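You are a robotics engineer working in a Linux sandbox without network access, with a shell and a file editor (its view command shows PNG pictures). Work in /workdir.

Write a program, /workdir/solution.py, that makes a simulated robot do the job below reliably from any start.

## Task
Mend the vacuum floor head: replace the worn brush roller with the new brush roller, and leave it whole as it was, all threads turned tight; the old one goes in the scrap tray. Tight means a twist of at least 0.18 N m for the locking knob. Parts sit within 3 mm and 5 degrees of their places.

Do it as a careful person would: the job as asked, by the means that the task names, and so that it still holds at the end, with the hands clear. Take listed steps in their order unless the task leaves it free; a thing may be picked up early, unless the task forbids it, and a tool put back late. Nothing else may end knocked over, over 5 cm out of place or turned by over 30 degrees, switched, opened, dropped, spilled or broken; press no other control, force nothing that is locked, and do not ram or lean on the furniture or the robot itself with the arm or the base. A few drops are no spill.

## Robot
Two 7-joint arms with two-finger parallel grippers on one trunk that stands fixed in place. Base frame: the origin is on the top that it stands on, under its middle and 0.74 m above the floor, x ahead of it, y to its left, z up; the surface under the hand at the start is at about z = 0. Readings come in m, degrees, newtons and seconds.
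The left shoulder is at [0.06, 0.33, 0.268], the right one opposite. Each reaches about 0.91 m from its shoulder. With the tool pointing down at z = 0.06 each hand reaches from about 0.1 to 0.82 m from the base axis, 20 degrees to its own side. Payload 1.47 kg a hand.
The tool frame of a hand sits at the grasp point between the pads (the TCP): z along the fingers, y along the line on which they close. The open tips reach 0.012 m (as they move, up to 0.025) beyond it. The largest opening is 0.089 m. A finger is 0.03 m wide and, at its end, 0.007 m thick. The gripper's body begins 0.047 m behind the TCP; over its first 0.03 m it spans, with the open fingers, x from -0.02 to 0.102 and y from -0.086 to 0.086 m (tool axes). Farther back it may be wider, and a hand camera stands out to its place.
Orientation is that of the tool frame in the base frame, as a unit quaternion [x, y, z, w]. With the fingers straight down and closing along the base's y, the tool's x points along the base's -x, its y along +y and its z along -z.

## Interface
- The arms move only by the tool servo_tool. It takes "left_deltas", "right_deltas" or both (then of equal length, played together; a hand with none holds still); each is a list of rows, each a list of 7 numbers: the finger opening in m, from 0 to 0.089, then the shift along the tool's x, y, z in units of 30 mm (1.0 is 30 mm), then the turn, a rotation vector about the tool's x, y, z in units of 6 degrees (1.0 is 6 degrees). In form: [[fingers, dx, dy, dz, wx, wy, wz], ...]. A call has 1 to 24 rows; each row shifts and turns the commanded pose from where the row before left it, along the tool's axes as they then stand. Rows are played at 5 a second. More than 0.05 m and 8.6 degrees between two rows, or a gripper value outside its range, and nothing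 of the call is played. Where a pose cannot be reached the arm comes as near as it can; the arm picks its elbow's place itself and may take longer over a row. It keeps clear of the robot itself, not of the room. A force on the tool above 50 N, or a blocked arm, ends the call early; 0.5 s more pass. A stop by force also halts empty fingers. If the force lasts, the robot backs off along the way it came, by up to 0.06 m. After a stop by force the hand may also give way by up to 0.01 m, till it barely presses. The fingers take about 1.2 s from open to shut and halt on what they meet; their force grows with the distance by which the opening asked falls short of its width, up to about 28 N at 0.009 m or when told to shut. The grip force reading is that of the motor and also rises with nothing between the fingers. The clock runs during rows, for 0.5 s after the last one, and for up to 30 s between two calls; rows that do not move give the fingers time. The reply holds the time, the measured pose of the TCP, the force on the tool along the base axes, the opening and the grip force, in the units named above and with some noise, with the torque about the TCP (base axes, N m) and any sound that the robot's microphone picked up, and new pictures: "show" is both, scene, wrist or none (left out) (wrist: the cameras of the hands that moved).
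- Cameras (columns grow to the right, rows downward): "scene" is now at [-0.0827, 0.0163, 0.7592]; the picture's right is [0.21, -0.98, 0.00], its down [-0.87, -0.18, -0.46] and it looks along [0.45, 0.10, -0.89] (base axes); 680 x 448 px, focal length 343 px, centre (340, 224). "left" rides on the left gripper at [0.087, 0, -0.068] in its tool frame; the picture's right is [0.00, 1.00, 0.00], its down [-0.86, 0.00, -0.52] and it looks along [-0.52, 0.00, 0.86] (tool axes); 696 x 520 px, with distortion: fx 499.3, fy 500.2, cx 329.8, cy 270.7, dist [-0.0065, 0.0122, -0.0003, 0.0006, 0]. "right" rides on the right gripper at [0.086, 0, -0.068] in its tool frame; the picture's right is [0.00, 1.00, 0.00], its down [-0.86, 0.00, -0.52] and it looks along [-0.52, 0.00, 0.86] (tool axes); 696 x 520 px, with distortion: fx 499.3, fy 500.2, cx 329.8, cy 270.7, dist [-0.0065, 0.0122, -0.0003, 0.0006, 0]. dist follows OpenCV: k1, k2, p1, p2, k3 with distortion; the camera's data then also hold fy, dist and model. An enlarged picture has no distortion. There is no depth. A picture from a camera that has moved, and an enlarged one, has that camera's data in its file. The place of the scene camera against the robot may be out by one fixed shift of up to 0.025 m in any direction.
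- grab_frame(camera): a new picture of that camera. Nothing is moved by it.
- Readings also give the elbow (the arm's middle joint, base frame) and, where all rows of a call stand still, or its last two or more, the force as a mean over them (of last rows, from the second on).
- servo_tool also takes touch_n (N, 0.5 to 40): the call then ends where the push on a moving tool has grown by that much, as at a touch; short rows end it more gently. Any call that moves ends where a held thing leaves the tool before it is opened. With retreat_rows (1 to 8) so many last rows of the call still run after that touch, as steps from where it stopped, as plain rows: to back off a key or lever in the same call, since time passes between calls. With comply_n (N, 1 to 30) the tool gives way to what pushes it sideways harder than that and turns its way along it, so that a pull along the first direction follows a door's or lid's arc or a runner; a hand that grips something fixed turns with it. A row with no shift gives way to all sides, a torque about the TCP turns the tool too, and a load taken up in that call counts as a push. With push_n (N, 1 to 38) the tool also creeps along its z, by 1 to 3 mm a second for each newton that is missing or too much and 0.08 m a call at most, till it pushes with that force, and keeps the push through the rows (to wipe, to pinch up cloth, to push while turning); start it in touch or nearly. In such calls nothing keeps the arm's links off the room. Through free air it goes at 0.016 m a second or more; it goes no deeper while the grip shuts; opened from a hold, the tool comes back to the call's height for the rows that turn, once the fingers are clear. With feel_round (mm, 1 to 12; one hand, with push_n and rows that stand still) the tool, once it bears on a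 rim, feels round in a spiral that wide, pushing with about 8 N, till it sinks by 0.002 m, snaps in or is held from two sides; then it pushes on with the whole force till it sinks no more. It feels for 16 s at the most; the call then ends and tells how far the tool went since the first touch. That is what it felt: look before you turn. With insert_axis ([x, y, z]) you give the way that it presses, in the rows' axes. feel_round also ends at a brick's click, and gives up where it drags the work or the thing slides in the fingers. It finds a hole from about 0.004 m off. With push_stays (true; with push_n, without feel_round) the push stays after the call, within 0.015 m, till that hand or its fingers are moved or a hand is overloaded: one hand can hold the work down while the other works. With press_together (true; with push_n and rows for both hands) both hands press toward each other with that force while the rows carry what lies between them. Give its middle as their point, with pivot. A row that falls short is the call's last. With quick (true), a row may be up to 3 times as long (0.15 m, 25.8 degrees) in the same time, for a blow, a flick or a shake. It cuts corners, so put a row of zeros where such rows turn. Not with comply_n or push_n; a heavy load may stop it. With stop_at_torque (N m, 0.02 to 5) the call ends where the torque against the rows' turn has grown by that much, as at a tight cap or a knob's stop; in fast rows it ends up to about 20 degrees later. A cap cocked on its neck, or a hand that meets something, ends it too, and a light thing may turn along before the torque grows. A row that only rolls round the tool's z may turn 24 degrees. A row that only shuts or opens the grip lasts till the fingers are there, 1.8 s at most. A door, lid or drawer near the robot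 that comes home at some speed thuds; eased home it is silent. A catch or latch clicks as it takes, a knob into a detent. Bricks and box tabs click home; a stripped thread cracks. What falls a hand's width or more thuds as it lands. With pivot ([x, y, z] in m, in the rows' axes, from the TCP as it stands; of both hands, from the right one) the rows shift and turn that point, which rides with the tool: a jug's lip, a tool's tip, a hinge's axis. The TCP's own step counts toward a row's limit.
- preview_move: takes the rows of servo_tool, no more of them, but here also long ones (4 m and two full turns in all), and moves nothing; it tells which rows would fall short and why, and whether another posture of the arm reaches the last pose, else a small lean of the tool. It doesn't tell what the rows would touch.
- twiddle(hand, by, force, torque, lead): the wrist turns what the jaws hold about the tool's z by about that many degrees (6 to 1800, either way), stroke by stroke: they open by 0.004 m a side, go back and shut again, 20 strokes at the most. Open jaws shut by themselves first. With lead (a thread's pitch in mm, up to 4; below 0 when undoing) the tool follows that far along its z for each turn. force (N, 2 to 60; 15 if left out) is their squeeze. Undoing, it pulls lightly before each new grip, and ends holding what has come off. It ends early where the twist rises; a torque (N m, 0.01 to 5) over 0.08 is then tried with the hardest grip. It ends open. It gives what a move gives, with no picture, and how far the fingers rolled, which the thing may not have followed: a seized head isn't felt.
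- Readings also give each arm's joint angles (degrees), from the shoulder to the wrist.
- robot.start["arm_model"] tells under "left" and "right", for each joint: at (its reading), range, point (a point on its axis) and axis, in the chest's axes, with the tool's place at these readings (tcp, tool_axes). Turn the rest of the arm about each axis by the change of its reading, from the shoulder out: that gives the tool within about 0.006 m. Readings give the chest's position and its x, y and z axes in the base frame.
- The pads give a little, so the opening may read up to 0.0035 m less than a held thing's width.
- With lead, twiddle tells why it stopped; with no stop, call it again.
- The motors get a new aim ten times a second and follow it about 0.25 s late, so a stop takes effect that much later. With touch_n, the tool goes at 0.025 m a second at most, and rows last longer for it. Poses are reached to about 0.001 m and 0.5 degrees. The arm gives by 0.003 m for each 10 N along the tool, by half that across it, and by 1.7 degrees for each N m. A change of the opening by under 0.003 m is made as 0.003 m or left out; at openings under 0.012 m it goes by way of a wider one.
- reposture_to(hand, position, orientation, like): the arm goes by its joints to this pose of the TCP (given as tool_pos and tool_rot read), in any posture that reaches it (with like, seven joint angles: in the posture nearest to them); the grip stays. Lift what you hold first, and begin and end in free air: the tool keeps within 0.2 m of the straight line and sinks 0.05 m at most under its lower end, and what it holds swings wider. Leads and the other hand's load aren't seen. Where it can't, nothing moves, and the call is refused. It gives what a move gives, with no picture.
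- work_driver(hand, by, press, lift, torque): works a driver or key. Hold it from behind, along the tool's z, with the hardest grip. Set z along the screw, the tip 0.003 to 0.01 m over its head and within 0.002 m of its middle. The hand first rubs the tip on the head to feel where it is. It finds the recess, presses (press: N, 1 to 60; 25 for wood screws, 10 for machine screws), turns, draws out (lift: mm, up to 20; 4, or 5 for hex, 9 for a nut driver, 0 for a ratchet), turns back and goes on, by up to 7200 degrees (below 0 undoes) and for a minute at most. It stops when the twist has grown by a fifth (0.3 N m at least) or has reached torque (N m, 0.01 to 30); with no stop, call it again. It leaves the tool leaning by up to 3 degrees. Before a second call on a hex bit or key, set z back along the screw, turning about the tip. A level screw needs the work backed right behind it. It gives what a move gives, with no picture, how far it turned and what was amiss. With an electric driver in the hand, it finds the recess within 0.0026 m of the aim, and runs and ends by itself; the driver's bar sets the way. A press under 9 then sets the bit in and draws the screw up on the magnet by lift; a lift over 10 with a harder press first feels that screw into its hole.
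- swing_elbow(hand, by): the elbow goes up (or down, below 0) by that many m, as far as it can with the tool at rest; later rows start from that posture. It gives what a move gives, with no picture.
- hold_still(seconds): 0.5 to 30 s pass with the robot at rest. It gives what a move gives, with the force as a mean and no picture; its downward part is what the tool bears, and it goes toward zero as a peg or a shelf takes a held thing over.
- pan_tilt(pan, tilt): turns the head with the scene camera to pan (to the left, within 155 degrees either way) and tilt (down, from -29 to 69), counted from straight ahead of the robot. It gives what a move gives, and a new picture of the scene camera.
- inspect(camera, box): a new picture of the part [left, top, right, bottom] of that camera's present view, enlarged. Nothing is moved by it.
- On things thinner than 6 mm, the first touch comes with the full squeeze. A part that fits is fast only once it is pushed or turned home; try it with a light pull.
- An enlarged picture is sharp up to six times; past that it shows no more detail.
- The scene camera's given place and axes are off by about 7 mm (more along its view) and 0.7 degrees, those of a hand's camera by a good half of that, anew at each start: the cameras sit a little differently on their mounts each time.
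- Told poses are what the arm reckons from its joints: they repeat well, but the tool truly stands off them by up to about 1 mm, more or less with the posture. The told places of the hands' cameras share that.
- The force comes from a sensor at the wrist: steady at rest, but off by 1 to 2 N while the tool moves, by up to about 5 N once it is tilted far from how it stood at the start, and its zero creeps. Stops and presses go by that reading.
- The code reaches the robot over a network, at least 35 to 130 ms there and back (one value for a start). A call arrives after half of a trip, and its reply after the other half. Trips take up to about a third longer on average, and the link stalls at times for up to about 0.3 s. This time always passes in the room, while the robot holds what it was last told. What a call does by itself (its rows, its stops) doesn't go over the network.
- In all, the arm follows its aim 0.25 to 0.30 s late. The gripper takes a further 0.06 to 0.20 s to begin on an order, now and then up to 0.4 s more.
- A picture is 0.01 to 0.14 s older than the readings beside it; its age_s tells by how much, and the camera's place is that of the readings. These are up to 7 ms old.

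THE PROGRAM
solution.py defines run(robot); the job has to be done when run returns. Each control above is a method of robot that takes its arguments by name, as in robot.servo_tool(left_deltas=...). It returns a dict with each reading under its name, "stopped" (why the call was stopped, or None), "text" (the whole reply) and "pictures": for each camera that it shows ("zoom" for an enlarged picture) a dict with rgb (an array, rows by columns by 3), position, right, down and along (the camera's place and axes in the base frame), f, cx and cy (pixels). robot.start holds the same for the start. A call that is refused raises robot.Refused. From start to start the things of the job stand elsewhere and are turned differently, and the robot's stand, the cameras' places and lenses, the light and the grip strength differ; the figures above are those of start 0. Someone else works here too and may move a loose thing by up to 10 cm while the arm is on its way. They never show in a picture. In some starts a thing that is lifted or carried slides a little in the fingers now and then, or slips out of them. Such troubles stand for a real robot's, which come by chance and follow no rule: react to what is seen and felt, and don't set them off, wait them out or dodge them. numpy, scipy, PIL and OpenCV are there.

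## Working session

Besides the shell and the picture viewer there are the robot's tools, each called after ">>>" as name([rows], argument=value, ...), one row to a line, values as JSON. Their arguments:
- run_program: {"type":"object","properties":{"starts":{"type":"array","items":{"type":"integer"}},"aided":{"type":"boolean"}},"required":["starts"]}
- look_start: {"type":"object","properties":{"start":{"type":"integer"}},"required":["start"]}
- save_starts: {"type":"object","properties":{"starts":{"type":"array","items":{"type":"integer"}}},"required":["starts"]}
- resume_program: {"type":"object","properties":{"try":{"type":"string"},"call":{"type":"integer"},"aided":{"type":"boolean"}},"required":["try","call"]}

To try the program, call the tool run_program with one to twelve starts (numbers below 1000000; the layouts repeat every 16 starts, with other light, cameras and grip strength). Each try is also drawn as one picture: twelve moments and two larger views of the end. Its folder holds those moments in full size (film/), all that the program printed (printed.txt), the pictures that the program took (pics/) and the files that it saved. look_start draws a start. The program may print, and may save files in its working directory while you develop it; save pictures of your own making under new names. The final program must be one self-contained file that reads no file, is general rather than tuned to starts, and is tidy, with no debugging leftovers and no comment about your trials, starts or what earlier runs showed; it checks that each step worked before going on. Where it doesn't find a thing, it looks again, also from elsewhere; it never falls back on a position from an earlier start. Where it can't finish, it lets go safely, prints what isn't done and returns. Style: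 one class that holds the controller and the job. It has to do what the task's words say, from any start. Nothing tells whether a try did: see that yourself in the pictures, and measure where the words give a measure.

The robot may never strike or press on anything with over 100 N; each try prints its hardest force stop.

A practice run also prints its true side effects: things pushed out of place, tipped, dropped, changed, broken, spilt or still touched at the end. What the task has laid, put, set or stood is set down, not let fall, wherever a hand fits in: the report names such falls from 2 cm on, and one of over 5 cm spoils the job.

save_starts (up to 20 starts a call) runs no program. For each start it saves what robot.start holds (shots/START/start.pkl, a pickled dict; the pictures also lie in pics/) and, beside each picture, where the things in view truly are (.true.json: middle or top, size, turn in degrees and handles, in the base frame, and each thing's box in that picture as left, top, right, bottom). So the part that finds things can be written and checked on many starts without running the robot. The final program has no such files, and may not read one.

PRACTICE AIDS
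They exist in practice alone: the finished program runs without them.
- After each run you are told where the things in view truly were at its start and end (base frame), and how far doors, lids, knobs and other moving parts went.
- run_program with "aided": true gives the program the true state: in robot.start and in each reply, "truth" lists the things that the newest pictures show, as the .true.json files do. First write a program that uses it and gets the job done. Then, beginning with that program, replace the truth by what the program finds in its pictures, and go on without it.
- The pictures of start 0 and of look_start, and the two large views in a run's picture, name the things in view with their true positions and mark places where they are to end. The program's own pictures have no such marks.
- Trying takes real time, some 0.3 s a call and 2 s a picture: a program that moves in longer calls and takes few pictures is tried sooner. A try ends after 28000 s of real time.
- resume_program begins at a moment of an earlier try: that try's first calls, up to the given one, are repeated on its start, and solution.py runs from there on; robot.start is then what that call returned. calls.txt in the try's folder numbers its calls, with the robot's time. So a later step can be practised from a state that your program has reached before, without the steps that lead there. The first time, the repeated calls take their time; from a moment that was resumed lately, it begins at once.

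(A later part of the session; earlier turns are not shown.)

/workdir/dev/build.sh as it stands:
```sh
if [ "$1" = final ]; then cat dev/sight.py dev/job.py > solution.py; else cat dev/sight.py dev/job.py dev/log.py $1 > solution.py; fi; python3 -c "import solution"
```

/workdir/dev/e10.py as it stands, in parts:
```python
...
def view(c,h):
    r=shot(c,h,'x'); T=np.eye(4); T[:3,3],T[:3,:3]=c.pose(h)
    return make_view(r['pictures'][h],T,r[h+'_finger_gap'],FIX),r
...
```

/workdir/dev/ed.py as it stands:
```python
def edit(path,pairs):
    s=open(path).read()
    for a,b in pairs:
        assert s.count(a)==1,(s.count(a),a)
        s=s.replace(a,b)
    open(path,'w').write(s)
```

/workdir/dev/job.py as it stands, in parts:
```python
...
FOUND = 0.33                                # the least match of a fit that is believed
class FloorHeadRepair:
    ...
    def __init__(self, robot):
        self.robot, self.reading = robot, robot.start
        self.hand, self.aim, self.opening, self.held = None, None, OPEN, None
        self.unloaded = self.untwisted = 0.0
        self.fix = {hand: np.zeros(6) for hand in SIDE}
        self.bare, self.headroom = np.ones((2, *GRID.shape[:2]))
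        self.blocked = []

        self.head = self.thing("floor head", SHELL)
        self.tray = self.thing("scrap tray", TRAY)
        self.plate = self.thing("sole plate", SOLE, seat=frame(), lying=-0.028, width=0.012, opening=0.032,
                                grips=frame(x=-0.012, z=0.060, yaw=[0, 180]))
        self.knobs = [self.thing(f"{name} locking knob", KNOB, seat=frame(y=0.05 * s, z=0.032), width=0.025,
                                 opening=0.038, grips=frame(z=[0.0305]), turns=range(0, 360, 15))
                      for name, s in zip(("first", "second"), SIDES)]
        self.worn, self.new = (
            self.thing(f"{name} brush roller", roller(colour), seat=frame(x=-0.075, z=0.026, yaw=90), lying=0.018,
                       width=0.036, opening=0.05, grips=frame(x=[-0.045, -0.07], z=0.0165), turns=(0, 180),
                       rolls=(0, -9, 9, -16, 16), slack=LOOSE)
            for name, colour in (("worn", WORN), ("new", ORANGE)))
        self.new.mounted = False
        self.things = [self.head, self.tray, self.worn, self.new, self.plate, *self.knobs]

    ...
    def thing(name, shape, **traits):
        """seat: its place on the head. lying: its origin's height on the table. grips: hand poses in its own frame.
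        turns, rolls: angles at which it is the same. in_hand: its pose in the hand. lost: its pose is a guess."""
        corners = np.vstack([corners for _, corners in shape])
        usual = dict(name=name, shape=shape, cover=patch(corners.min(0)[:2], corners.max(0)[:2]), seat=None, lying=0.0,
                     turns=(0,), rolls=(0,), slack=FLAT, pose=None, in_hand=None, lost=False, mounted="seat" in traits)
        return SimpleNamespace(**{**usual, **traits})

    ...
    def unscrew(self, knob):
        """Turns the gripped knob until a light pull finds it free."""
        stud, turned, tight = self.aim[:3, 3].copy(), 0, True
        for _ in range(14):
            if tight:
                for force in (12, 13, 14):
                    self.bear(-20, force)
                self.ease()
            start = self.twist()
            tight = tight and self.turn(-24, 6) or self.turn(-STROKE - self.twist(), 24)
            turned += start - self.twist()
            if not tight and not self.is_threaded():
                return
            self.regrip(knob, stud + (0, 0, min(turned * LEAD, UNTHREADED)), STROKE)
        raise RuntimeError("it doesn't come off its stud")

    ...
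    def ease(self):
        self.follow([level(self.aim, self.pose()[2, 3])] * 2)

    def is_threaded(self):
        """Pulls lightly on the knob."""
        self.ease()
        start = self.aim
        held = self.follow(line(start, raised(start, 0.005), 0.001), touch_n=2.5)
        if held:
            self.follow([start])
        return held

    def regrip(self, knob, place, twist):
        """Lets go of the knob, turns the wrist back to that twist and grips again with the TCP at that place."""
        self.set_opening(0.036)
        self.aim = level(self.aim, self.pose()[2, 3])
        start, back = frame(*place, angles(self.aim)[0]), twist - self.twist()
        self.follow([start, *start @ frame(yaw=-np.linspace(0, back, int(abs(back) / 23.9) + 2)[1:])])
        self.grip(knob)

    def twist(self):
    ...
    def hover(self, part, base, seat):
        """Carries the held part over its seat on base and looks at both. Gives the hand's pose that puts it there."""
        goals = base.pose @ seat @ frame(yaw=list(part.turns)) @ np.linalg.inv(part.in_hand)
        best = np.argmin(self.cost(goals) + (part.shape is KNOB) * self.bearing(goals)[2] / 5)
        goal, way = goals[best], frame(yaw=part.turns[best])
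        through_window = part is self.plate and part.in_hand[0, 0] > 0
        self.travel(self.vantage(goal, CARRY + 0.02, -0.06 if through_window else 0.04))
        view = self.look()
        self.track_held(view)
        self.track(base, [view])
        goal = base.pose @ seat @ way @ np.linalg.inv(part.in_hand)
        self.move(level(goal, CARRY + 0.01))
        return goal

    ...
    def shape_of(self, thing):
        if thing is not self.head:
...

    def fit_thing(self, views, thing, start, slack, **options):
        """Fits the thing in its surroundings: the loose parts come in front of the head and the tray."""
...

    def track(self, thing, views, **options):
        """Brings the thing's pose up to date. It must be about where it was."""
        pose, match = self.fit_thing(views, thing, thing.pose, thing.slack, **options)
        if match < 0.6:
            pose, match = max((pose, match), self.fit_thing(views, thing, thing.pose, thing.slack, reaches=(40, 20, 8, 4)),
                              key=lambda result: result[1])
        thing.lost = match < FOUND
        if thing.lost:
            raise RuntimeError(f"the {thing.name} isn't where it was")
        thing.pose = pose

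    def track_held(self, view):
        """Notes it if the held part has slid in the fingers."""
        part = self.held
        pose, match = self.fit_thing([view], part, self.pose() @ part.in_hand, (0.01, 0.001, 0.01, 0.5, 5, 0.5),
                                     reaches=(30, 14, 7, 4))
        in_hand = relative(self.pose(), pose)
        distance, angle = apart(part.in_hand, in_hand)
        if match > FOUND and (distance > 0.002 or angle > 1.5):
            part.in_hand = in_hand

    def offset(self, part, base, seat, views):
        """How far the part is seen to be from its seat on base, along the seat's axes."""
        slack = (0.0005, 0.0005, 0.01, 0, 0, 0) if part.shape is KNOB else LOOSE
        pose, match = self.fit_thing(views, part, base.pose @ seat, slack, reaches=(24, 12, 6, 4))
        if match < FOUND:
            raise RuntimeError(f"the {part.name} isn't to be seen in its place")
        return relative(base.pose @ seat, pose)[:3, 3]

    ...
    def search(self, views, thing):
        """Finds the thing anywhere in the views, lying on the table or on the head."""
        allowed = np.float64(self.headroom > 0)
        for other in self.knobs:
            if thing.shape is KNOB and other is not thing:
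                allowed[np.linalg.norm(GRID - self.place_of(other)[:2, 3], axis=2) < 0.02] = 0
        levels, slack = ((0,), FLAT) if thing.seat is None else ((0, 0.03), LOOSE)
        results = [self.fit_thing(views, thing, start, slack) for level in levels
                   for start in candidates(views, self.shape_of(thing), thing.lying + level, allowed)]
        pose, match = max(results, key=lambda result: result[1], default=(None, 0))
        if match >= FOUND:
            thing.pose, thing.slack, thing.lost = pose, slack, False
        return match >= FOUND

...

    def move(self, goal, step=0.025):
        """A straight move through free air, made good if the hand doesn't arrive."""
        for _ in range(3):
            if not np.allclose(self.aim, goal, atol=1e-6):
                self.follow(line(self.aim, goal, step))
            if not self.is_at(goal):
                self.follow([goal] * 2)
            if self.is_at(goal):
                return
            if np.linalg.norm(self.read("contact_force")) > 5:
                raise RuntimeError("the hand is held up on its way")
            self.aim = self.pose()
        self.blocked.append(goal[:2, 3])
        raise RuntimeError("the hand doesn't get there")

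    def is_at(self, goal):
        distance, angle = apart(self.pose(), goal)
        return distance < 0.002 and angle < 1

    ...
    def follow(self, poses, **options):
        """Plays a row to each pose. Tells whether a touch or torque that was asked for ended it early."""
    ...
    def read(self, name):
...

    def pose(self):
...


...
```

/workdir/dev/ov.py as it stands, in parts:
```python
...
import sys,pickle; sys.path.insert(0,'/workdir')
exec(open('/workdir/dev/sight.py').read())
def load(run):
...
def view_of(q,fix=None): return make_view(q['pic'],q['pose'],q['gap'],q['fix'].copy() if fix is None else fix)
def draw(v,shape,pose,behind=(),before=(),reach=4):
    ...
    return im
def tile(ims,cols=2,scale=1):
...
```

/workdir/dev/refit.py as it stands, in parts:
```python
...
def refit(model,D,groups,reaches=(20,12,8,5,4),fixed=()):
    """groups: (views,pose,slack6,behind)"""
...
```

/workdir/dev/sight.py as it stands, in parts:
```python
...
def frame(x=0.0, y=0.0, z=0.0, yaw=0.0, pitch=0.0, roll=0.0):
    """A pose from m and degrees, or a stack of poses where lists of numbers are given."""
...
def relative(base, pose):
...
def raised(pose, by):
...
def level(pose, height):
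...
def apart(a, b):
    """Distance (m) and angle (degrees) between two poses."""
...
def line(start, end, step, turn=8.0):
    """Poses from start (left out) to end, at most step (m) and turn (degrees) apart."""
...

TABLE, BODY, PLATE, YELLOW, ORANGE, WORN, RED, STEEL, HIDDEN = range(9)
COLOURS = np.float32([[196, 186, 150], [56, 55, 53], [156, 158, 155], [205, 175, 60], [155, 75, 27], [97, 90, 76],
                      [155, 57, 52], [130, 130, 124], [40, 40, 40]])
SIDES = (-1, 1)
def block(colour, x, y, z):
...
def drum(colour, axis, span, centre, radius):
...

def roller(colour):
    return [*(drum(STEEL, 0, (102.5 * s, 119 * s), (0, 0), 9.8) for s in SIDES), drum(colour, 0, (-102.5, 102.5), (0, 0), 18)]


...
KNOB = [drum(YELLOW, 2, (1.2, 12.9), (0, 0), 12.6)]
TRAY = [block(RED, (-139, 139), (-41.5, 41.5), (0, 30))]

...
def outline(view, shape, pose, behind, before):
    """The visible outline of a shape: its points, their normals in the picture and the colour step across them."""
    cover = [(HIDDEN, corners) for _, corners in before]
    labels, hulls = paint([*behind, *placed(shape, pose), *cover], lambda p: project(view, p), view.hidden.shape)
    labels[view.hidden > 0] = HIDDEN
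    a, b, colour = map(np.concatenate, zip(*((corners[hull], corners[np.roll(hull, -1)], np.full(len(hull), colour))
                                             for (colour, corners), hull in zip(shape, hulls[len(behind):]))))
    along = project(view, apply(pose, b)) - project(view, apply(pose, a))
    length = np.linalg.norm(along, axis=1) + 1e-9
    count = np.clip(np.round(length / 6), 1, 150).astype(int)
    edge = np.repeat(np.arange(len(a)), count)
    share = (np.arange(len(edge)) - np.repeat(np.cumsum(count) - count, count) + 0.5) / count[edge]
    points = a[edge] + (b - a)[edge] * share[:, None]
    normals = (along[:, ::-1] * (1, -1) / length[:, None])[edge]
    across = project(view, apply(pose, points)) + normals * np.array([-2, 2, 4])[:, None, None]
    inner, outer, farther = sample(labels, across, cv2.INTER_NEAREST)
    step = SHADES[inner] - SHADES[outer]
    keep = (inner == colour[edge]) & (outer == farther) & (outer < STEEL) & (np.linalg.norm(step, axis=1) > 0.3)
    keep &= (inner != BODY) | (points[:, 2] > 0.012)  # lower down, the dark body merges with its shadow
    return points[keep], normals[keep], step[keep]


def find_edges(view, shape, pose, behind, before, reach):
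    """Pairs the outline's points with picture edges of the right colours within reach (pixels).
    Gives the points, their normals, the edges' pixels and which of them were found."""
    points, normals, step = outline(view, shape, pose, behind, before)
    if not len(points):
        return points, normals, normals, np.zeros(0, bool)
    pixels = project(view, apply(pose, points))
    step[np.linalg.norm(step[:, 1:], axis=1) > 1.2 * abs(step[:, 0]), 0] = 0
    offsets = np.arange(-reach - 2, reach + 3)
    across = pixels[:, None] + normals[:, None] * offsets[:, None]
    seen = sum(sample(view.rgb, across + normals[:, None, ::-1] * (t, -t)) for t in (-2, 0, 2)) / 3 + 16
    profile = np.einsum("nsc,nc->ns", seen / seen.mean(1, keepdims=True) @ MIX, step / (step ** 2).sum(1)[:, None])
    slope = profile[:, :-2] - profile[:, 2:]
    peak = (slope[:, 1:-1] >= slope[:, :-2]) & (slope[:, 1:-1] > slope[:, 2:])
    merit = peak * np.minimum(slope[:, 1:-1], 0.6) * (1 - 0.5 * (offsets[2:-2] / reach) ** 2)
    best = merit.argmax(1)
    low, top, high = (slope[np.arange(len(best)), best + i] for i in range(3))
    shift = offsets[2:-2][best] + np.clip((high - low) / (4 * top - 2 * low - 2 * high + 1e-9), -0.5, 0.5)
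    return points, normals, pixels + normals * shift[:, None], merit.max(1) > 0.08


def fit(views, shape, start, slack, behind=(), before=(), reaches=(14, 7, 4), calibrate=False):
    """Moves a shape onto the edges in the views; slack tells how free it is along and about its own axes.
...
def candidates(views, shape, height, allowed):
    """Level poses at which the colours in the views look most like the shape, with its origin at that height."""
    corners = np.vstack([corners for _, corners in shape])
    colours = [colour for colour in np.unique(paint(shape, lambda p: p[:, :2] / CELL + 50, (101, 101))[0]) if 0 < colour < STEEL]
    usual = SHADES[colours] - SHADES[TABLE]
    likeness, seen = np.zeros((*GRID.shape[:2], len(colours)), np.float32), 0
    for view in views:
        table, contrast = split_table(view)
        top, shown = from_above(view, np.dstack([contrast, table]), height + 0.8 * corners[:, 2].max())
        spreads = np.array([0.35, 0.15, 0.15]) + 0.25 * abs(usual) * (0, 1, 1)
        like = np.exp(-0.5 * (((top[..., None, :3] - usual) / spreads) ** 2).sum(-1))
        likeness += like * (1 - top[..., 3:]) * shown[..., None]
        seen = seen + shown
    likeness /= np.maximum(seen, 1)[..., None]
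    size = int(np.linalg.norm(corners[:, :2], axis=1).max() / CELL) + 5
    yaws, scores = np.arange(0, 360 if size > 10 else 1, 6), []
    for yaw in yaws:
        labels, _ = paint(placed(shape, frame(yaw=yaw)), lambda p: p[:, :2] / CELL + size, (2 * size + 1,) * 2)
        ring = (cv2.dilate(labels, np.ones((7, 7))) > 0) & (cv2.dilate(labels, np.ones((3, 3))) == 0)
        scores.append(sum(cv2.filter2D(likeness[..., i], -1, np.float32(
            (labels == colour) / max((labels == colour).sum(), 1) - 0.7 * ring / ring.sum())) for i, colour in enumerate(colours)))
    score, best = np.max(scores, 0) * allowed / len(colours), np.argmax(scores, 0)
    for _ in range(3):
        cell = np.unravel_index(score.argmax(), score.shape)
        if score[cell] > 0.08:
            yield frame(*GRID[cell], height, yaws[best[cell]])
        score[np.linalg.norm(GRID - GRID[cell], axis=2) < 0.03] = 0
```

View /tmp/a.png

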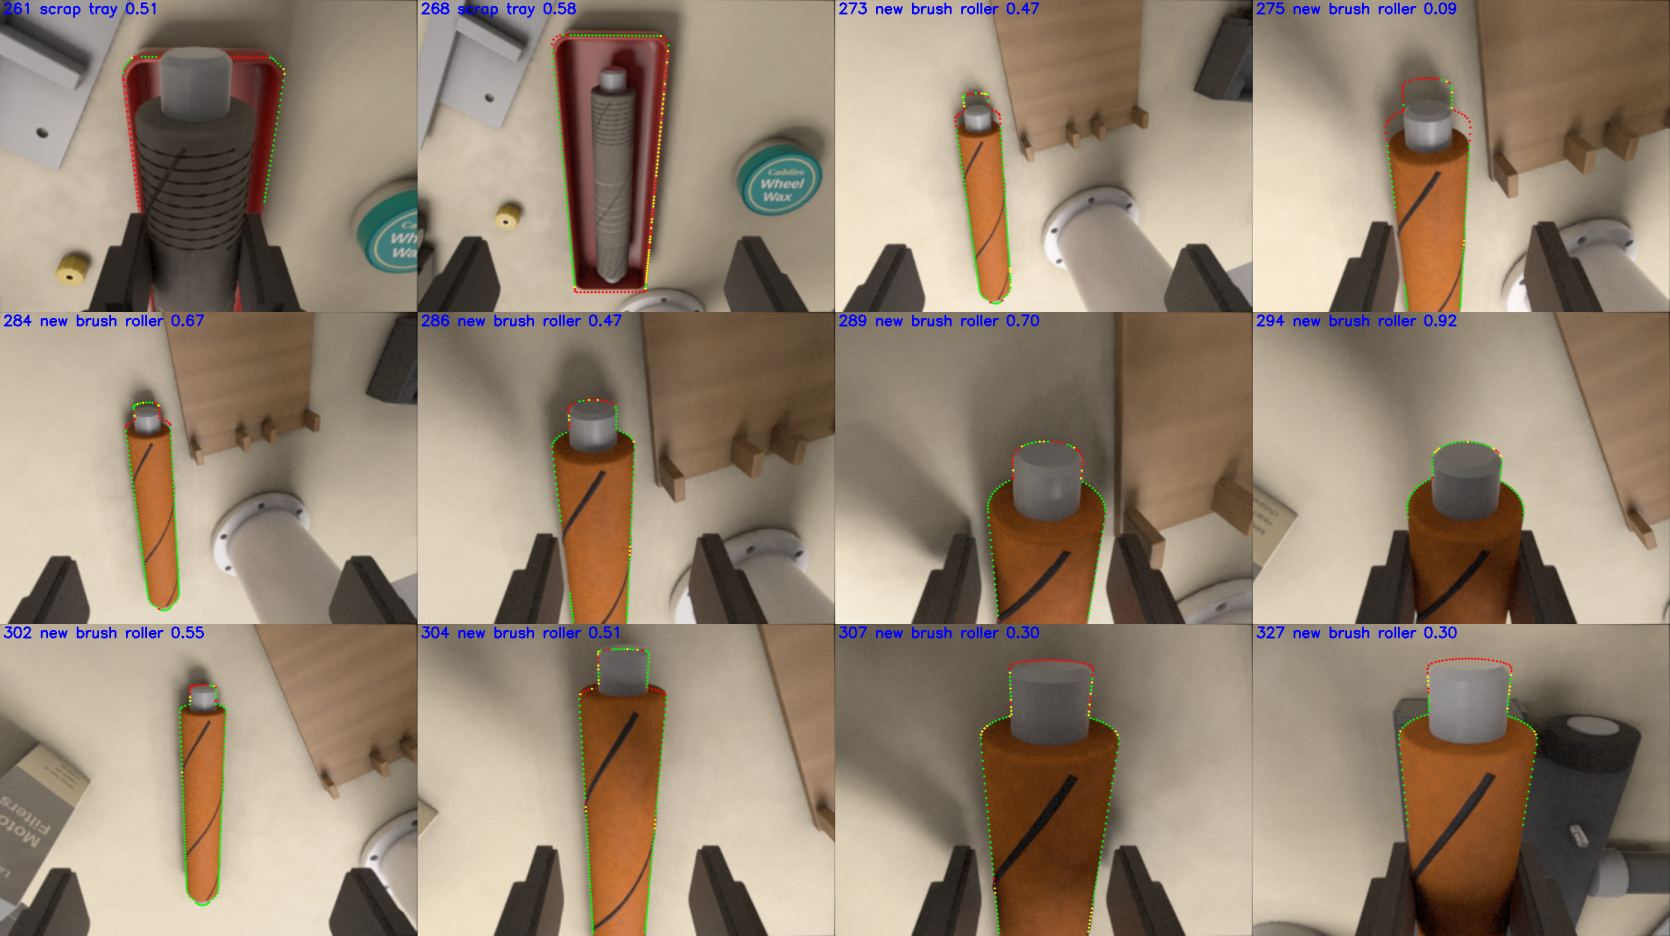

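```bash
cd /workdir && cat > dev/bench.py <<'EOF'
"""python3 dev/bench.py name run... : single-view fits from perturbed truth"""
import sys; sys.path.insert(0,'/workdir/dev')
from ov import *
from multiprocessing import Pool
def work(a):
    name,run=a; pics,fits=load(run); Q={q['n']:q for q in pics}; out=[]; rng=np.random.default_rng(0)
    shape={'new':lambda:NEW_ROLLER,'worn':lambda:WORN_ROLLER,'tray':lambda:TRAY}[name]()
    for n in sorted({f['n'] for f in fits if f['nv']==1 and name in f['name']}):
        q=Q[n]; f=[f for f in fits if f['n']==n and name in f['name']][0]
        T=[t for t in q['truth'] if name in t['name']]
        if not T: continue
        t=T[0]; v=view_of(q); true=frame(*t['centre'],t['yaw']) if name!='tray' else frame(*t['centre'][:2],0,t['yaw']+90)
        held=q['gap']<0.04; R=[]
        for d in (-0.012,0,0.012):
            st=true@frame(d*(0.5 if held else 1),0 if held else rng.normal()*0.003,0,0 if held else rng.normal()*1.5)
            sl=(0.01,0.001,0.01,0.5,5,0) if held else (0.02,0.02,0,10,0,0) if name=='tray' or FLATR and t['centre'][2]<0.019 else (0.02,0.02,0.01,10,10,0)
            p,m=fit([v],shape,st,sl,f['behind'],f['before'],reaches=(30,14,7,4) if held else (14,7,4))
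            if m<0.6 and not held: p,m=max((p,m),fit([v],shape,st,sl,f['behind'],f['before'],reaches=(40,20,8,4)),key=lambda r:r[1])
            R.append((*(relative(true,p)[:3,3]*1000),m))
        out.append((run,n,'held' if held else 'far' if q['pose'][2,3]>0.15 else 'mid' if q['pose'][2,3]-t['centre'][2]>0.04 else 'near',np.array(R)))
    return out
FLATR=False
if __name__=='__main__':
    O=sum(Pool(2).map(work,[(sys.argv[1],r) for r in sys.argv[2:] if r!='-v']),[])
    for kind in ('far','mid','near','held'):
        A=[o for o in O if o[2]==kind]
        if not A: continue
        R=np.vstack([o[3] for o in A]); print(kind,len(A),'median|e|',np.median(abs(R[:,:3]),0).round(1),'p90',np.percentile(abs(R[:,:3]),90,axis=0).round(1),'m p10/50',np.percentile(R[:,3],[10,50]).round(2),
          'bad:',[(o[0][-2:],o[1]) for o in A if (abs(o[3][:,0])>3).any() or (o[3][:,3]<0.4).any()][:10])
EOF
python3 - <<'EOF'
import sys; sys.path.insert(0,'/workdir/dev')
from ed import edit
edit('dev/sight.py',[
('''def roller(colour):
    return [*(drum(STEEL, 0, (102.5 * s, 119 * s), (0, 0), 9.8) for s in SIDES), drum(colour, 0, (-102.5, 102.5), (0, 0), 18)]
''','''def roller(colour, half):
    return [drum(colour, 0, (-half, half), (0, 0), 18), *(drum(JOURNAL, 0, (half * s, 119 * s), (0, 0), 9.8) for s in SIDES)]
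'''),
("TRAY = [","WORN_ROLLER, NEW_ROLLER = roller(WORN, 102.5), roller(ORANGE, 104.5)\nTRAY = ["),
("WORN, RED, STEEL, HIDDEN = range(9)","WORN, RED, JOURNAL, STEEL, HIDDEN = range(10)"),
("[130, 130, 124], [40, 40, 40]","[140, 140, 140], [130, 130, 124], [40, 40, 40]"),
("if 0 < colour < STEEL]","if 0 < colour < JOURNAL]"),
('''    cover = [(HIDDEN, corners) for _, corners in before]
''','''    camera = relative(pose, view.told)[0, 3]  # a journal is in front of its roller when seen from beyond that end
    shape = sorted(shape, key=lambda solid: (solid[0] == JOURNAL) * (camera / solid[1][0, 0] - 1 if solid[0] == JOURNAL else 0))
    cover = [(HIDDEN, corners) for _, corners in before]
'''),
("    return points[keep], normals[keep], step[keep]","    keep &= (inner != JOURNAL) | (outer != TABLE)     # and a journal mirrors the table\n    return points[keep], normals[keep], step[keep]"),
])
edit('dev/job.py',[
('''self.thing(f"{name} brush roller", roller(colour), seat''','''self.thing(f"{name} brush roller", shape, seat'''),
('''for name, colour in (("worn", WORN), ("new", ORANGE)))''','''for name, shape in (("worn", WORN_ROLLER), ("new", NEW_ROLLER)))'''),
('''        self.ease()
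        start = self.aim
        held = self.follow(line(start, raised(start, 0.005), 0.001), touch_n=2.5)
        if held:
            self.follow([start])
        return held
''','''        start = self.aim
        for _ in range(3):
            stopped = self.follow(line(self.aim, raised(start, 0.006), 0.001), touch_n=2.5)
            if self.read("contact_force")[2] < self.unloaded - 1.5:
                self.follow([start])
                return True
            if not stopped:
                break
        return False
'''),
('''        self.aim = level(self.aim, self.pose()[2, 3])
        start, back''','''        start, back'''),
('''        self.follow([start, *start @ frame(yaw=-np.linspace(0, back, int(abs(back) / 23.9) + 2)[1:])])
''','''        self.follow([start, *start @ frame(yaw=-np.linspace(0, back, int(abs(back) / 23.9) + 2)[1:])])
        self.move(self.aim, within=0.001)
'''),
('''    def move(self, goal, step=0.025):
        """A straight move through free air, made good if the hand doesn't arrive."""
        for _ in range(3):
            if not np.allclose(self.aim, goal, atol=1e-6):
                self.follow(line(self.aim, goal, step))
            if not self.is_at(goal):
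                self.follow([goal] * 2)
            if self.is_at(goal):
                return
''','''    def move(self, goal, step=0.025, within=0.002):
        """A straight move through free air, made good if the hand doesn't arrive."""
        for tolerance in (within, 0.002, 0.002):
            if not np.allclose(self.aim, goal, atol=1e-6):
                self.follow(line(self.aim, goal, step))
            if not self.is_at(goal, tolerance):
                self.follow([goal] * 2)
            if self.is_at(goal, tolerance):
                return
'''),
('''    def is_at(self, goal):
        distance, angle = apart(self.pose(), goal)
        return distance < 0.002 and angle < 1''','''    def is_at(self, goal, tolerance=0.002):
        distance, angle = apart(self.pose(), goal)
        return distance < tolerance and angle < 1'''),
])
EOF
R="024_start0 024_start14 024_start10 022_start14"; for n in new worn tray; do python3 dev/bench.py $n $R; echo; done
python3 - <<'EOF'
import sys; sys.path.insert(0,'/workdir/dev')
from ed import edit
edit('dev/sight.py',[
('''    offsets = np.arange(-reach - 2, reach + 3)
''','''    offsets = np.arange(-reach - 4, reach + 5)
'''),
('''    slope = profile[:, :-2] - profile[:, 2:]
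''','''    slope, rise = profile[:, 2:-4] - profile[:, 4:-2], profile[:, :-8] - profile[:, 8:]
'''),
("    merit = peak * np.minimum(slope[:, 1:-1], 0.6) * (1 - 0.5 * (offsets[2:-2] / reach) ** 2)","    merit = peak * np.minimum(slope[:, 1:-1], np.minimum(rise, 0.6)) * (1 - 0.5 * (offsets[4:-4] / reach) ** 2)"),
("shift = offsets[2:-2][best]","shift = offsets[4:-4][best]"),
])
EOF
echo ==== with wide step;  for n in new worn tray; do python3 dev/bench.py $n $R; echo; done
```

```text
far 15 median|e| [1.3 0.6 2.5] p90 [4.  0.9 3.6] m p10/50 [0.67 0.93] bad: [('10', 297), ('10', 318), ('10', 335)]
mid 14 median|e| [2.3 0.5 0.4] p90 [12.3  1.1  2.3] m p10/50 [0.   0.33] bad: [('14', 275), ('14', 286), ('14', 304), ('14', 318), ('14', 345), ('14', 372), ('14', 386), ('14', 413), ('10', 309), ('10', 320)]
near 9 median|e| [11.6  0.6  1.1] p90 [12.6  3.3  5. ] m p10/50 [0.   0.11] bad: [('14', 289), ('14', 307), ('14', 321), ('14', 348), ('14', 375), ('14', 389), ('14', 416), ('10', 302), ('10', 323)]
held 8 median|e| [1.2 0.3 2.7] p90 [1.6 0.6 3.9] m p10/50 [0.01 0.91] bad: [('14', 327), ('14', 354), ('14', 395), ('14', 402), ('10', 328)]

far 14 median|e| [7.2 0.6 7.9] p90 [19.8  3.6 32.5] m p10/50 [0.33 0.59] bad: [('t0', 269), ('t0', 283), ('t0', 297), ('t0', 311), ('t0', 326), ('t0', 335), ('14', 268), ('10', 292), ('14', 260), ('14', 275)]
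mid 11 median|e| [9.8 0.6 0.7] p90 [33.6  1.3  3.2] m p10/50 [0.49 0.62] bad: [('t0', 271), ('t0', 285), ('t0', 299), ('t0', 313), ('t0', 337), ('14', 262), ('14', 277), ('14', 292), ('14', 317), ('14', 332)]
near 11 median|e| [10.3  1.   1.6] p90 [16.2  6.  18.1] m p10/50 [0.1  0.44] bad: [('t0', 274), ('t0', 288), ('t0', 302), ('t0', 316), ('t0', 340), ('14', 265), ('14', 280), ('14', 295), ('14', 320), ('14', 335)]
held 8 median|e| [2.2 1.  6.3] p90 [ 8.3  4.2 26.2] m p10/50 [0.27 0.63] bad: [('14', 261), ('14', 245), ('14', 247), ('14', 300), ('14', 302), ('14', 340), ('14', 342)]

far 2 median|e| [1.8 0.8 0. ] p90 [3.9 0.9 0. ] m p10/50 [0.58 0.59] bad: [('10', 292)]
held 5 median|e| [1.3 0.3 2.2] p90 [6.  0.5 2.6] m p10/50 [0. 0.] bad: [('14', 261), ('14', 245), ('14', 300), ('14', 340)]

==== with wide step
far 15 median|e| [1.3 0.6 2.5] p90 [4.5 0.9 3.4] m p10/50 [0.65 0.93] bad: [('10', 297), ('10', 318), ('10', 335)]
mid 14 median|e| [2.3 0.4 0.4] p90 [12.4  1.1  2.1] m p10/50 [0.   0.33] bad: [('14', 275), ('14', 286), ('14', 304), ('14', 318), ('14', 345), ('14', 372), ('14', 386), ('14', 413), ('10', 309), ('10', 320)]
near 9 median|e| [11.7  0.6  0.7] p90 [12.7  1.5  2.2] m p10/50 [0.   0.08] bad: [('14', 289), ('14', 307), ('14', 321), ('14', 348), ('14', 375), ('14', 389), ('14', 416), ('10', 302), ('10', 323)]
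held 8 median|e| [1.3 0.3 2.7] p90 [1.6 0.6 3.9] m p10/50 [0.01 0.92] bad: [('14', 327), ('14', 354), ('14', 361), ('14', 395), ('10', 328)]

far 14 median|e| [5.4 0.8 8.8] p90 [15.1  4.  37.7] m p10/50 [0.28 0.48] bad: [('t0', 269), ('t0', 297), ('t0', 326), ('t0', 335), ('14', 268), ('10', 292), ('14', 260), ('14', 275), ('14', 290), ('14', 315)]
mid 11 median|e| [8.4 0.3 3.6] p90 [22.   4.9 27. ] m p10/50 [0.3  0.51] bad: [('t0', 271), ('t0', 285), ('t0', 299), ('t0', 313), ('t0', 337), ('14', 262), ('14', 277), ('14', 292), ('14', 317), ('14', 332)]
near 11 median|e| [12.5  1.   1.7] p90 [16.3  1.7  7.2] m p10/50 [0.09 0.4 ] bad: [('t0', 274), ('t0', 288), ('t0', 302), ('t0', 316), ('t0', 340), ('14', 265), ('14', 280), ('14', 295), ('14', 320), ('14', 335)]
held 8 median|e| [2.3 1.3 6.8] p90 [ 8.3  4.9 24.9] m p10/50 [0.26 0.61] bad: [('14', 261), ('14', 245), ('14', 247), ('14', 300), ('14', 302), ('14', 340), ('14', 342)]

far 2 median|e| [1.9 0.8 0. ] p90 [3.9 0.9 0. ] m p10/50 [0.58 0.59] bad: [('10', 292)]
held 5 median|e| [1.3 0.3 2.2] p90 [6.  0.5 2.6] m p10/50 [0. 0.] bad: [('14', 261), ('14', 245), ('14', 300), ('14', 340)]
```

```bash
cd /workdir && cat > /tmp/k.py <<'EOF'
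import sys; sys.path.insert(0,'/workdir/dev')
from ov import *
ims=[]
for run,name,ns in (('024_start14','new',(286,304,307,327)),('024_start14','worn',(261,)),('024_start0','worn',(271,)),):
    pics,fits=load(run); Q={q['n']:q for q in pics}
    for n in ns:
        q=Q[n]; f=[f for f in fits if f['n']==n and name in f['name']][0]; t=[t for t in q['truth'] if name in t['name']][0]
        S=NEW_ROLLER if name=='new' else WORN_ROLLER; v=view_of(q); true=frame(*t['centre'],t['yaw'])
        p,m=fit([v],S,true,(0.02,0.02,0.01,10,10,0),f['behind'],f['before']); print(n,np.round(relative(true,p)[:3,3]*1000,1),m)
        ims.append(draw(v,S,p,f['behind'],reach=4)[:400,130:560])
cv2.imwrite('/tmp/a.png',tile(ims,3,1.2))
EOF
python3 /tmp/k.py
```

```text
286 [-1.8 -0.1  0.4] 0.9957509950751626
304 [-0.4 -0.6  0.4] 0.9752235588768438
307 [-0.7 -0.6  1.6] 0.8647145927223139
327 [-1.4  0.1  2.7] 0.9395997242896349
261 [-1.8 -0.9 -5.3] 0.4065766694825811
271 [-1.9  0.3  1. ] 0.18223721718915278
```

View /tmp/a.png

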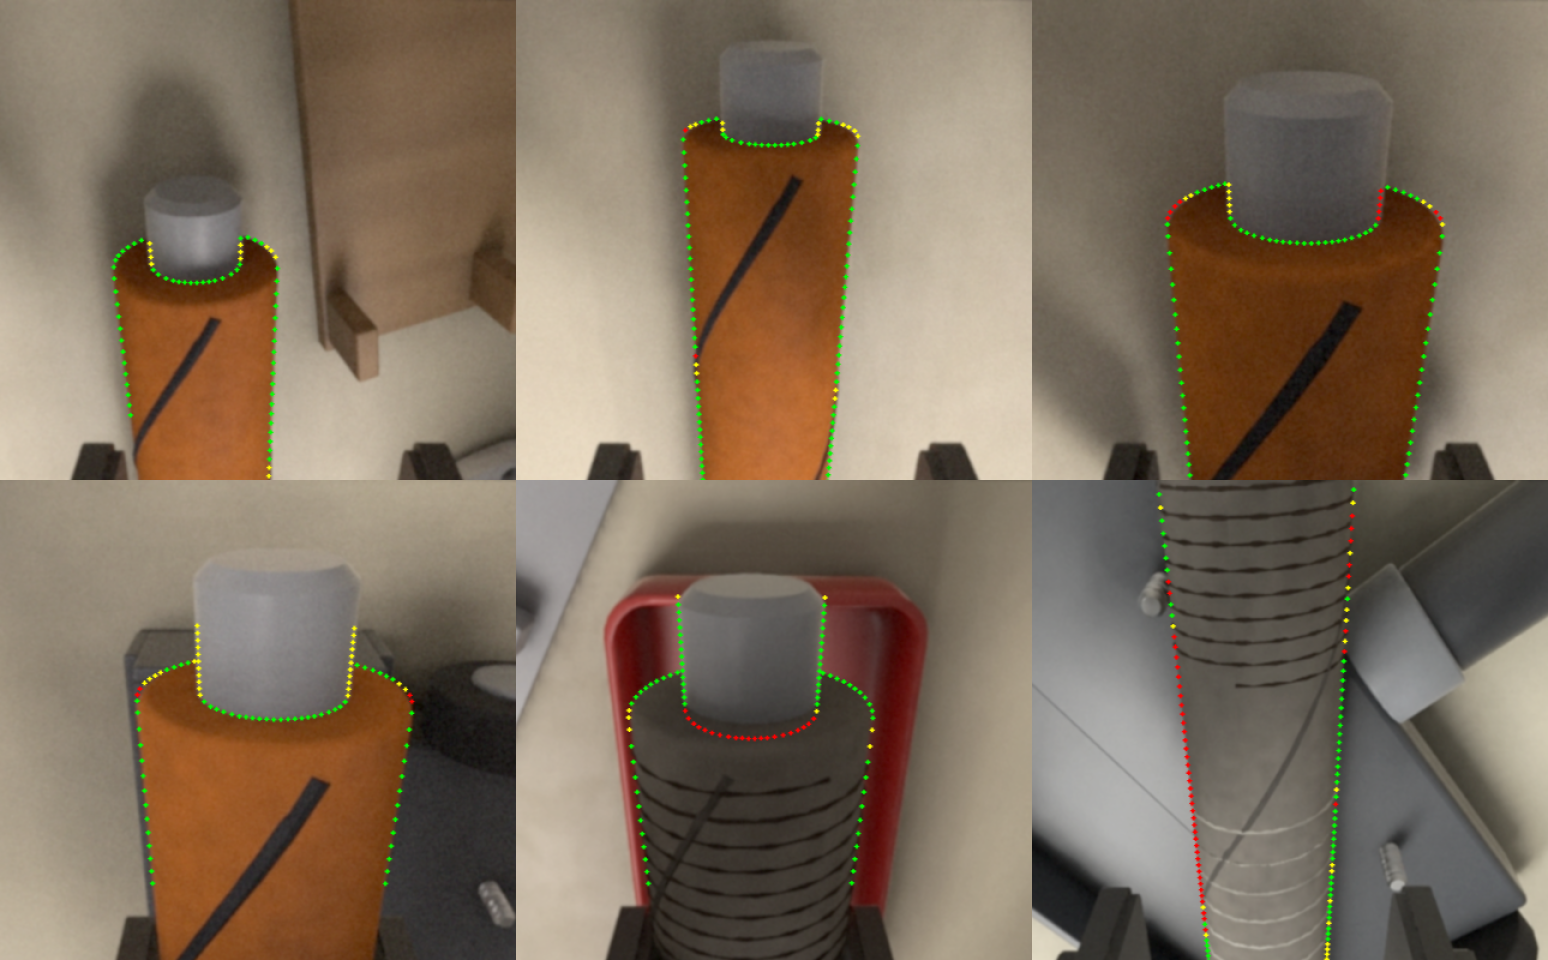

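```bash
cd /workdir && cat > /tmp/k.py <<'EOF'
import sys; sys.path.insert(0,'/workdir/dev')
from refit import *
R={r:load(r) for r in ('024_start14','024_start10','022_start14')}
for name,col in (('new',ORANGE),('worn',WORN)):
    model=lambda d:[(col,np.vstack([drum(col,0,(-d.l+d.c,d.l-d.c),(0,0),d.r)[1],drum(col,0,(-d.l,d.l),(0,0),d.r-d.c)[1]])),*(drum(JOURNAL,0,(d.l*s,d.e*s),(0,0),d.j) for s in SIDES)]
    G=[]
    for run,(pics,fits) in R.items():
        Q={q['n']:q for q in pics}
        for n in sorted({f['n'] for f in fits if f['nv']==1 and name in f['name']}):
            q=Q[n]; f=[f for f in fits if f['n']==n and name in f['name']][0]; T=[t for t in q['truth'] if name in t['name']]
            if T and (q['gap']<0.04 or T[0]['centre'][2]<0.023): G.append(([view_of(q)],frame(*T[0]['centre'],T[0]['yaw']),np.array([.002,.002,.0003,1,.3,0]),f['behind']))
    refit(model,dict(l=104.5,c=2,r=18,e=119,j=10),G[:24],reaches=(10,7,5,4))
tray=lambda d:[(RED,np.vstack([block(RED,(-d.x+d.c,d.x-d.c),(-d.y,d.y),(d.z,))[1],block(RED,(-d.x,d.x),(-d.y+d.c,d.y-d.c),(d.z,))[1],block(RED,(-d.x0,d.x0),(-d.y0,d.y0),(1,))[1]]))]
G=[]
for run,(pics,fits) in R.items():
    t=[t for q in pics for t in q['truth'] if t['name']=='scrap tray'][0]; fr=[q['fix'] for q in pics if q['hand']=='right'][-1]
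    V=[view_of(q,fr) for q in pics if q['hand']=='right' and any(t['name']=='scrap tray' for t in q['truth']) and q['gap']>0.08 and np.linalg.norm(q['pose'][:2,3]-t['centre'][:2])<0.2]
    G.append((V[:6],frame(*t['centre'][:2],0,t['yaw']+90),np.array([.02,.02,0,10,0,0]),()))
refit(tray,dict(x=140,y=43,z=30,c=5,x0=135,y0=39),G,fixed=('z',))
EOF
python3 /tmp/k.py
```

```text
{'l': 103.9, 'c': 1.3, 'r': 17.9, 'e': 119.0, 'j': 10.0} [0.99, 1.0, 1.0, 0.99, 0.99, 1.0, 1.0, 0.98, 0.97, 0.99, 0.98, 0.95, 1.0, 1.0, 0.99, 0.99, 0.96, 0.99, 1.0, 0.99, 0.97, 0.95, 1.0, 0.99]
{'l': 103.7, 'c': 1.5, 'r': 18.3, 'e': 117.9, 'j': 10.2} [1.0, 0.84, 0.84, 0.78, 0.6, 1.0, 0.69, 0.77, 0.97, 0.7, 0.7, 0.98, 0.67, 0.69, 0.98, 0.44, 1.0, 0.69, 0.71, 0.95, 0.68, 0.68, 0.97, 0.5]
{'x': 139.2, 'y': 42.2, 'z': 30.0, 'c': 8.0, 'x0': 136.0, 'y0': 40.8} [0.98, 0.89, 0.89, 0.84, 0.99, 0.94, 0.98, 0.97, 0.98]
```

```bash
cd /workdir && python3 - <<'EOF'
import sys; sys.path.insert(0,'/workdir/dev')
from ed import edit
edit('dev/sight.py',[
('''def roller(colour, half):
    return [drum(colour, 0, (-half, half), (0, 0), 18), *(drum(JOURNAL, 0, (half * s, 119 * s), (0, 0), 9.8) for s in SIDES)]
''','''def merged(*solids):
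    return solids[0][0], np.vstack([corners for _, corners in solids])


def roller(colour):
    return [merged(drum(colour, 0, (-102.5, 102.5), (0, 0), 18), drum(colour, 0, (-103.9, 103.9), (0, 0), 16.6)),
            *(drum(JOURNAL, 0, (103.9 * s, 119 * s), (0, 0), 10) for s in SIDES)]
'''),
("roller(WORN, 102.5), roller(ORANGE, 104.5)","roller(WORN), roller(ORANGE)"),
("TRAY = [block(RED, (-139, 139), (-41.5, 41.5), (0, 30))]","TRAY = [merged(block(RED, (-139.3, 139.3), (-35, 35), (3, 30)), block(RED, (-132, 132), (-42.3, 42.3), (3, 30)))]"),
('''    """The visible outline of a shape: its points, their normals in the picture and the colour step across them."""''',
'''    """The visible outline of a shape: its points, their normals in the picture, the colour step across them, and
    where a shine may turn that step round."""'''),
("    return points[keep], normals[keep], step[keep]","    shiny = np.isin(inner, (WORN, JOURNAL)) & np.isin(outer, (BODY, PLATE, WORN))\n    return points[keep], normals[keep], step[keep], shiny[keep]"),
("    points, normals, step = outline(","    points, normals, step, shiny = outline("),
("    peak = (slope[:, 1:-1] >=","    sign = np.where(shiny[:, None], np.sign(slope), 1)\n    slope, rise = slope * sign, rise * sign[:, 1:-1]\n    peak = (slope[:, 1:-1] >="),
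])
edit('dev/job.py',[
('''        pose, match = self.fit_thing(views, thing, thing.pose, thing.slack, **options)
        if match < 0.6:
            pose, match = max((pose, match), self.fit_thing(views, thing, thing.pose, thing.slack, reaches=(40, 20, 8, 4)),
                              key=lambda result: result[1])
''','''        pose, match = self.best_fit(views, thing, thing.pose, thing.slack)
'''),
('''    def track(self, thing, views, **options):''','''    def best_fit(self, views, thing, start, slack):
        """Fits the thing from start and, unless that is good, with a wider reach; a roller also shifted lengthwise."""
        pose, match = self.fit_thing(views, thing, start, slack)
        for shift in (0, -0.012, 0.012, -0.026, 0.026, -0.045, 0.045)[:7 if len(thing.rolls) > 1 else 1]:
            if match < 0.7:
                wider = self.fit_thing(views, thing, start @ frame(x=shift), slack, reaches=(36, 18, 8, 4))
                pose, match = max((pose, match), wider, key=lambda result: result[1])
        return pose, match

    def track(self, thing, views):'''),
('''        pose, match = self.fit_thing([view], part, self.pose() @ part.in_hand, (0.01, 0.001, 0.01, 0.5, 5, 0.5),
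                                     reaches=(30, 14, 7, 4))
        in_hand = relative(self.pose(), pose)
        distance, angle = apart(part.in_hand, in_hand)
        if match > FOUND and (distance > 0.002 or angle > 1.5):
            part.in_hand = in_hand
''','''        pose, match = self.best_fit([view], part, self.pose() @ part.in_hand, (0.01, 0.001, 0.01, 0.5, 5, 0.5))
        in_hand = relative(self.pose(), pose)
        distance, angle = apart(part.in_hand, in_hand)
        if match > FOUND and (distance > 0.002 or angle > 1.5):
            part.in_hand = in_hand
        return match > FOUND
'''),
('''        self.track_held(view)
        self.track(base, [view])
''','''        if not self.track_held(view):
            raise RuntimeError(f"the {part.name} lies badly in the fingers")
        self.track(base, [view])
'''),
('''        pose, match = self.fit_thing(views, part, base.pose @ seat, slack, reaches=(24, 12, 6, 4))
''','''        pose, match = self.best_fit(views, part, base.pose @ seat, slack)
'''),
('''        results = [self.fit_thing(views, thing, start, slack) for level in levels
                   for start in candidates(views, self.shape_of(thing), thing.lying + level, allowed)]
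''','''        results = [self.best_fit(views, thing, start, slack) for height in heights
                   for start in candidates(views, self.shape_of(thing), thing.lying + height, allowed)]
'''),
("        levels, slack = (","        heights, slack = ("),
])
edit('dev/bench.py',[
("            if m<0.6 and not held: p,m=max((p,m),fit([v],shape,st,sl,f['behind'],f['before'],reaches=(40,20,8,4)),key=lambda r:r[1])",
 "            for sh in (0,-.012,.012,-.026,.026,-.045,.045)[:1 if name=='tray' else 7]:\n                if m<0.7: p,m=max((p,m),fit([v],shape,st@frame(x=sh),sl,f['behind'],f['before'],reaches=(36,18,8,4)),key=lambda r:r[1])"),
(",reaches=(30,14,7,4) if held else (14,7,4))",")"),
])
EOF
R="024_start0 024_start14 024_start10 022_start14"; time (for n in new worn tray; do python3 dev/bench.py $n $R; echo; done)
```

```text
far 15 median|e| [0.8 0.6 1.6] p90 [1.9 0.9 2.7] m p10/50 [0.76 0.98] bad: []
mid 14 median|e| [0.4 0.4 0.3] p90 [1.3 1.1 2. ] m p10/50 [0.64 0.98] bad: []
near 9 median|e| [0.4 0.6 0.2] p90 [0.8 1.4 0.5] m p10/50 [0.97 0.97] bad: []
held 8 median|e| [0.3 0.2 0.3] p90 [0.7 0.8 1.1] m p10/50 [1. 1.] bad: []

far 14 median|e| [13.3  1.1 11.8] p90 [59.9  5.7 52.4] m p10/50 [0.57 0.67] bad: [('t0', 269), ('t0', 297), ('t0', 311), ('t0', 326), ('t0', 335), ('14', 268), ('10', 292), ('14', 260), ('14', 275), ('14', 290)]
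mid 11 median|e| [1.1 1.1 3. ] p90 [10.3  5.1 30.1] m p10/50 [0.62 0.77] bad: [('t0', 271), ('14', 262), ('14', 277), ('14', 292), ('14', 317), ('14', 357)]
near 11 median|e| [0.7 1.  1.1] p90 [11.2  1.2  1.7] m p10/50 [0.58 0.98] bad: [('t0', 274), ('t0', 316), ('14', 265)]
held 8 median|e| [1.4 1.  1.7] p90 [29.1  5.  54.5] m p10/50 [0.65 0.97] bad: [('14', 245), ('14', 300), ('14', 340)]

far 2 median|e| [0.9 0.2 0. ] p90 [2.  0.3 0. ] m p10/50 [0.76 0.8 ] bad: []
held 5 median|e| [1.  0.3 0.8] p90 [6.  0.5 0.9] m p10/50 [0.   0.61] bad: [('14', 245), ('14', 300), ('14', 340)]

real	0m21.918s
user	0m36.071s
sys	0m0.486s
```

```bash
cd /workdir && python3 dev/sum.py 024_start10 262 270 | cut -c1-220;  python3 dev/sum.py 024_start10 | cut -c1-250 | sed -n '18,27p'; python3 dev/sum.py 024_start0 256 262 | cut -c1-200
```

```text
#262 r n3 (250.8 -128.1 73.5|-91.1 -1.6 0.3) e1.0/0.2 F[-0.6 -0.7 0.9] Mz0 g0.032 J3,7 -12.8,-34.4
> attempt worn R put the worn roller in the tray
> pick worn R
#263 r n4 (250.1 -127.9 171.4|-91.1 -1.5 0.2) e1.5/0.2 F[-0.7 -0.7 0.9] Mz0 g0.0888 J3,7 -10.1,-34.9
#264 r n9 (142 95.4 189.4|-83.8 0.1 0.1) e15.5/0.5 F[-0.8 -0.9 0.9] Mz0.01 g0.0888 J3,7 6.9,-17.6
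TEXT [right hand out of reach approached as far as the arm can: row 8 (row 8: the arm would meet the other arm; short by 0.005 m and 0 degrees)]
REFUSED reposture_to it found no way there; nothing moved
#265 r n2 (141.9 96.4 189.4|-83.8 0.1 0.1) e14.9/0.5 F[-0.4 -0.5 0.7] Mz0.01 g0.0888 J3,7 6.9,-17.5
#266 r n1 (141.7 96.5 189.3|-83.8 0.1 0.1) e14.7/0.5 F[-0.9 -1.1 0.9] Mz0.01 g0.0888 J3,7 6.9,-17.5
TEXT [right hand out of reach approached as far as the arm can: row 1 (row 1: the arm would meet the other arm; short by 0.015 m and 1 degrees)]
#267 r n2 (141.7 96.5 189.3|-83.8 0.1 0.1) e14.7/0.5 F[-0.8 -0.7 0.8] Mz0.01 g0.0888 J3,7 6.9,-17.5
#268 r n1 (141.7 96.5 189.3|-83.8 0.1 0.1) e14.7/0.5 F[-1.0 -0.9 1.0] Mz0.01 g0.0888 J3,7 6.9,-17.5
TEXT [right hand out of reach approached as far as the arm can: row 1 (row 1: the arm would meet the other arm; short by 0.015 m and 1 degrees)]
#269 r n2 (141.7 96.5 189.3|-83.8 0.1 0.1) e14.7/0.5 F[-1.1 -1.1 0.7] Mz0.01 g0.0888 J3,7 6.9,-17.5
!! put the worn roller in the tray: the hand doesnt get there
> let_go
#270 r n1 (141.7 96.5 189.3|-83.8 0.1 0.1) e0.0/0 F[-0.9 -1.0 0.7] Mz0.01 g0.0888 J3,7 6.9,-17.5
   #302 !! lay the new roller in its seats: the new R has been moved
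      pick@304 ne.43[-3 -0 -3] ne.48[-1 -1 -3] ne.29 ne.29 
   #309 !! lay the new roller in its seats: the new R isnt where it was
      pick@311 seek@311 ne.74 ne.21 ne.08 ne.79 ne.07 ne.16 ne.53[1 -1 -2] ne.53[1 -1 -2] ne.40 ne.42[-2 -1 0] s-0.6 ne.33 ne.33 hover@326 ne.29 he.81 s2.5 confi@333 he.83 ne.74[-1 6 -2] o[ 6.3 0.7 -2.5] 
   #335 !! lay the new roller in its seats: the new R doesnt sit in its place
      pick@339 seek@339 ne.91 ne.12 ne.07 ne.89 ne.17 ne.10 ne.61[-0 2 -3] ne.55[-0 0 -2] ne.53[-0 0 -2] s12.4 
   #351 !! lay the new roller in its seats: the fingers meet something beside the new R
      pick@353 ne.91[-1 1 -3] ne.62 s13.2 
   #360 !! lay the new roller in its seats: the fingers meet something beside the new R
      pick@362 
#256 r n2 L (296.1 134.9 45.2|-132.7 -0.1 0) e0.4/0.1 F[-0.2 0.1 0.2] Mz0 g0.0428 J3,7 0.9,16.2
fit head v1 m0.70 (320.8 50.6 0.0|-42.6 0 0) moved 0.6 err [ 1.5 0.1 -0. ]
#257 r n1 (296 134.9 45.3|-132.7 -0.1 0) e0.3/0.1 F[-0.5 0.4 0.6] Mz0 g0.036 J3,7 0.9,16.2
in_hand (45.3 0 -19.3|0 0.1 0)
> lift worn R
#258 r n5 {touch_n: 4.5} (296.2 135 70.7|-132.7 0 0) e0.3/0.1 F[-0.2 0.0 -1.1] Mz01 g0.036 J3,7 1.1,16.3
#259 r n2 (295.9 135 99.9|-132.7 0 0) e0.2/0.1 F[-0.3 0.2 -1.4] Mz01 g0.036 J3,7 1.3,16.3
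> hover worn R tray
#260 r n18 (357.9 -7.1 107.6|-149.9 0.3 -0.2) e275.5/30 F[-0.1 0.1 0.3] Mz0 g0 J3,7 -5.2,16.5 STOP7 the held thing left the tool; the commanded pose is now the
!! put the worn roller in the tray: the worn R slipped out of the fingers
> let_go
#261 r n1 (357.9 -7.2 107.8|-149.9 0.2 -0.2) e0.2/0.1 F[0.2 0.2 0.2] Mz0 g0.01 J3,7 -5.2,16.6
#262 r n4 (357.6 -8 169.9|-149.9 0.3 -0.2) e0.9/0.1 F[-0.1 0.1 0.2] Mz0 g0.01 J3,7 -4.7,17.3
> pick worn R
> seek worn R
```

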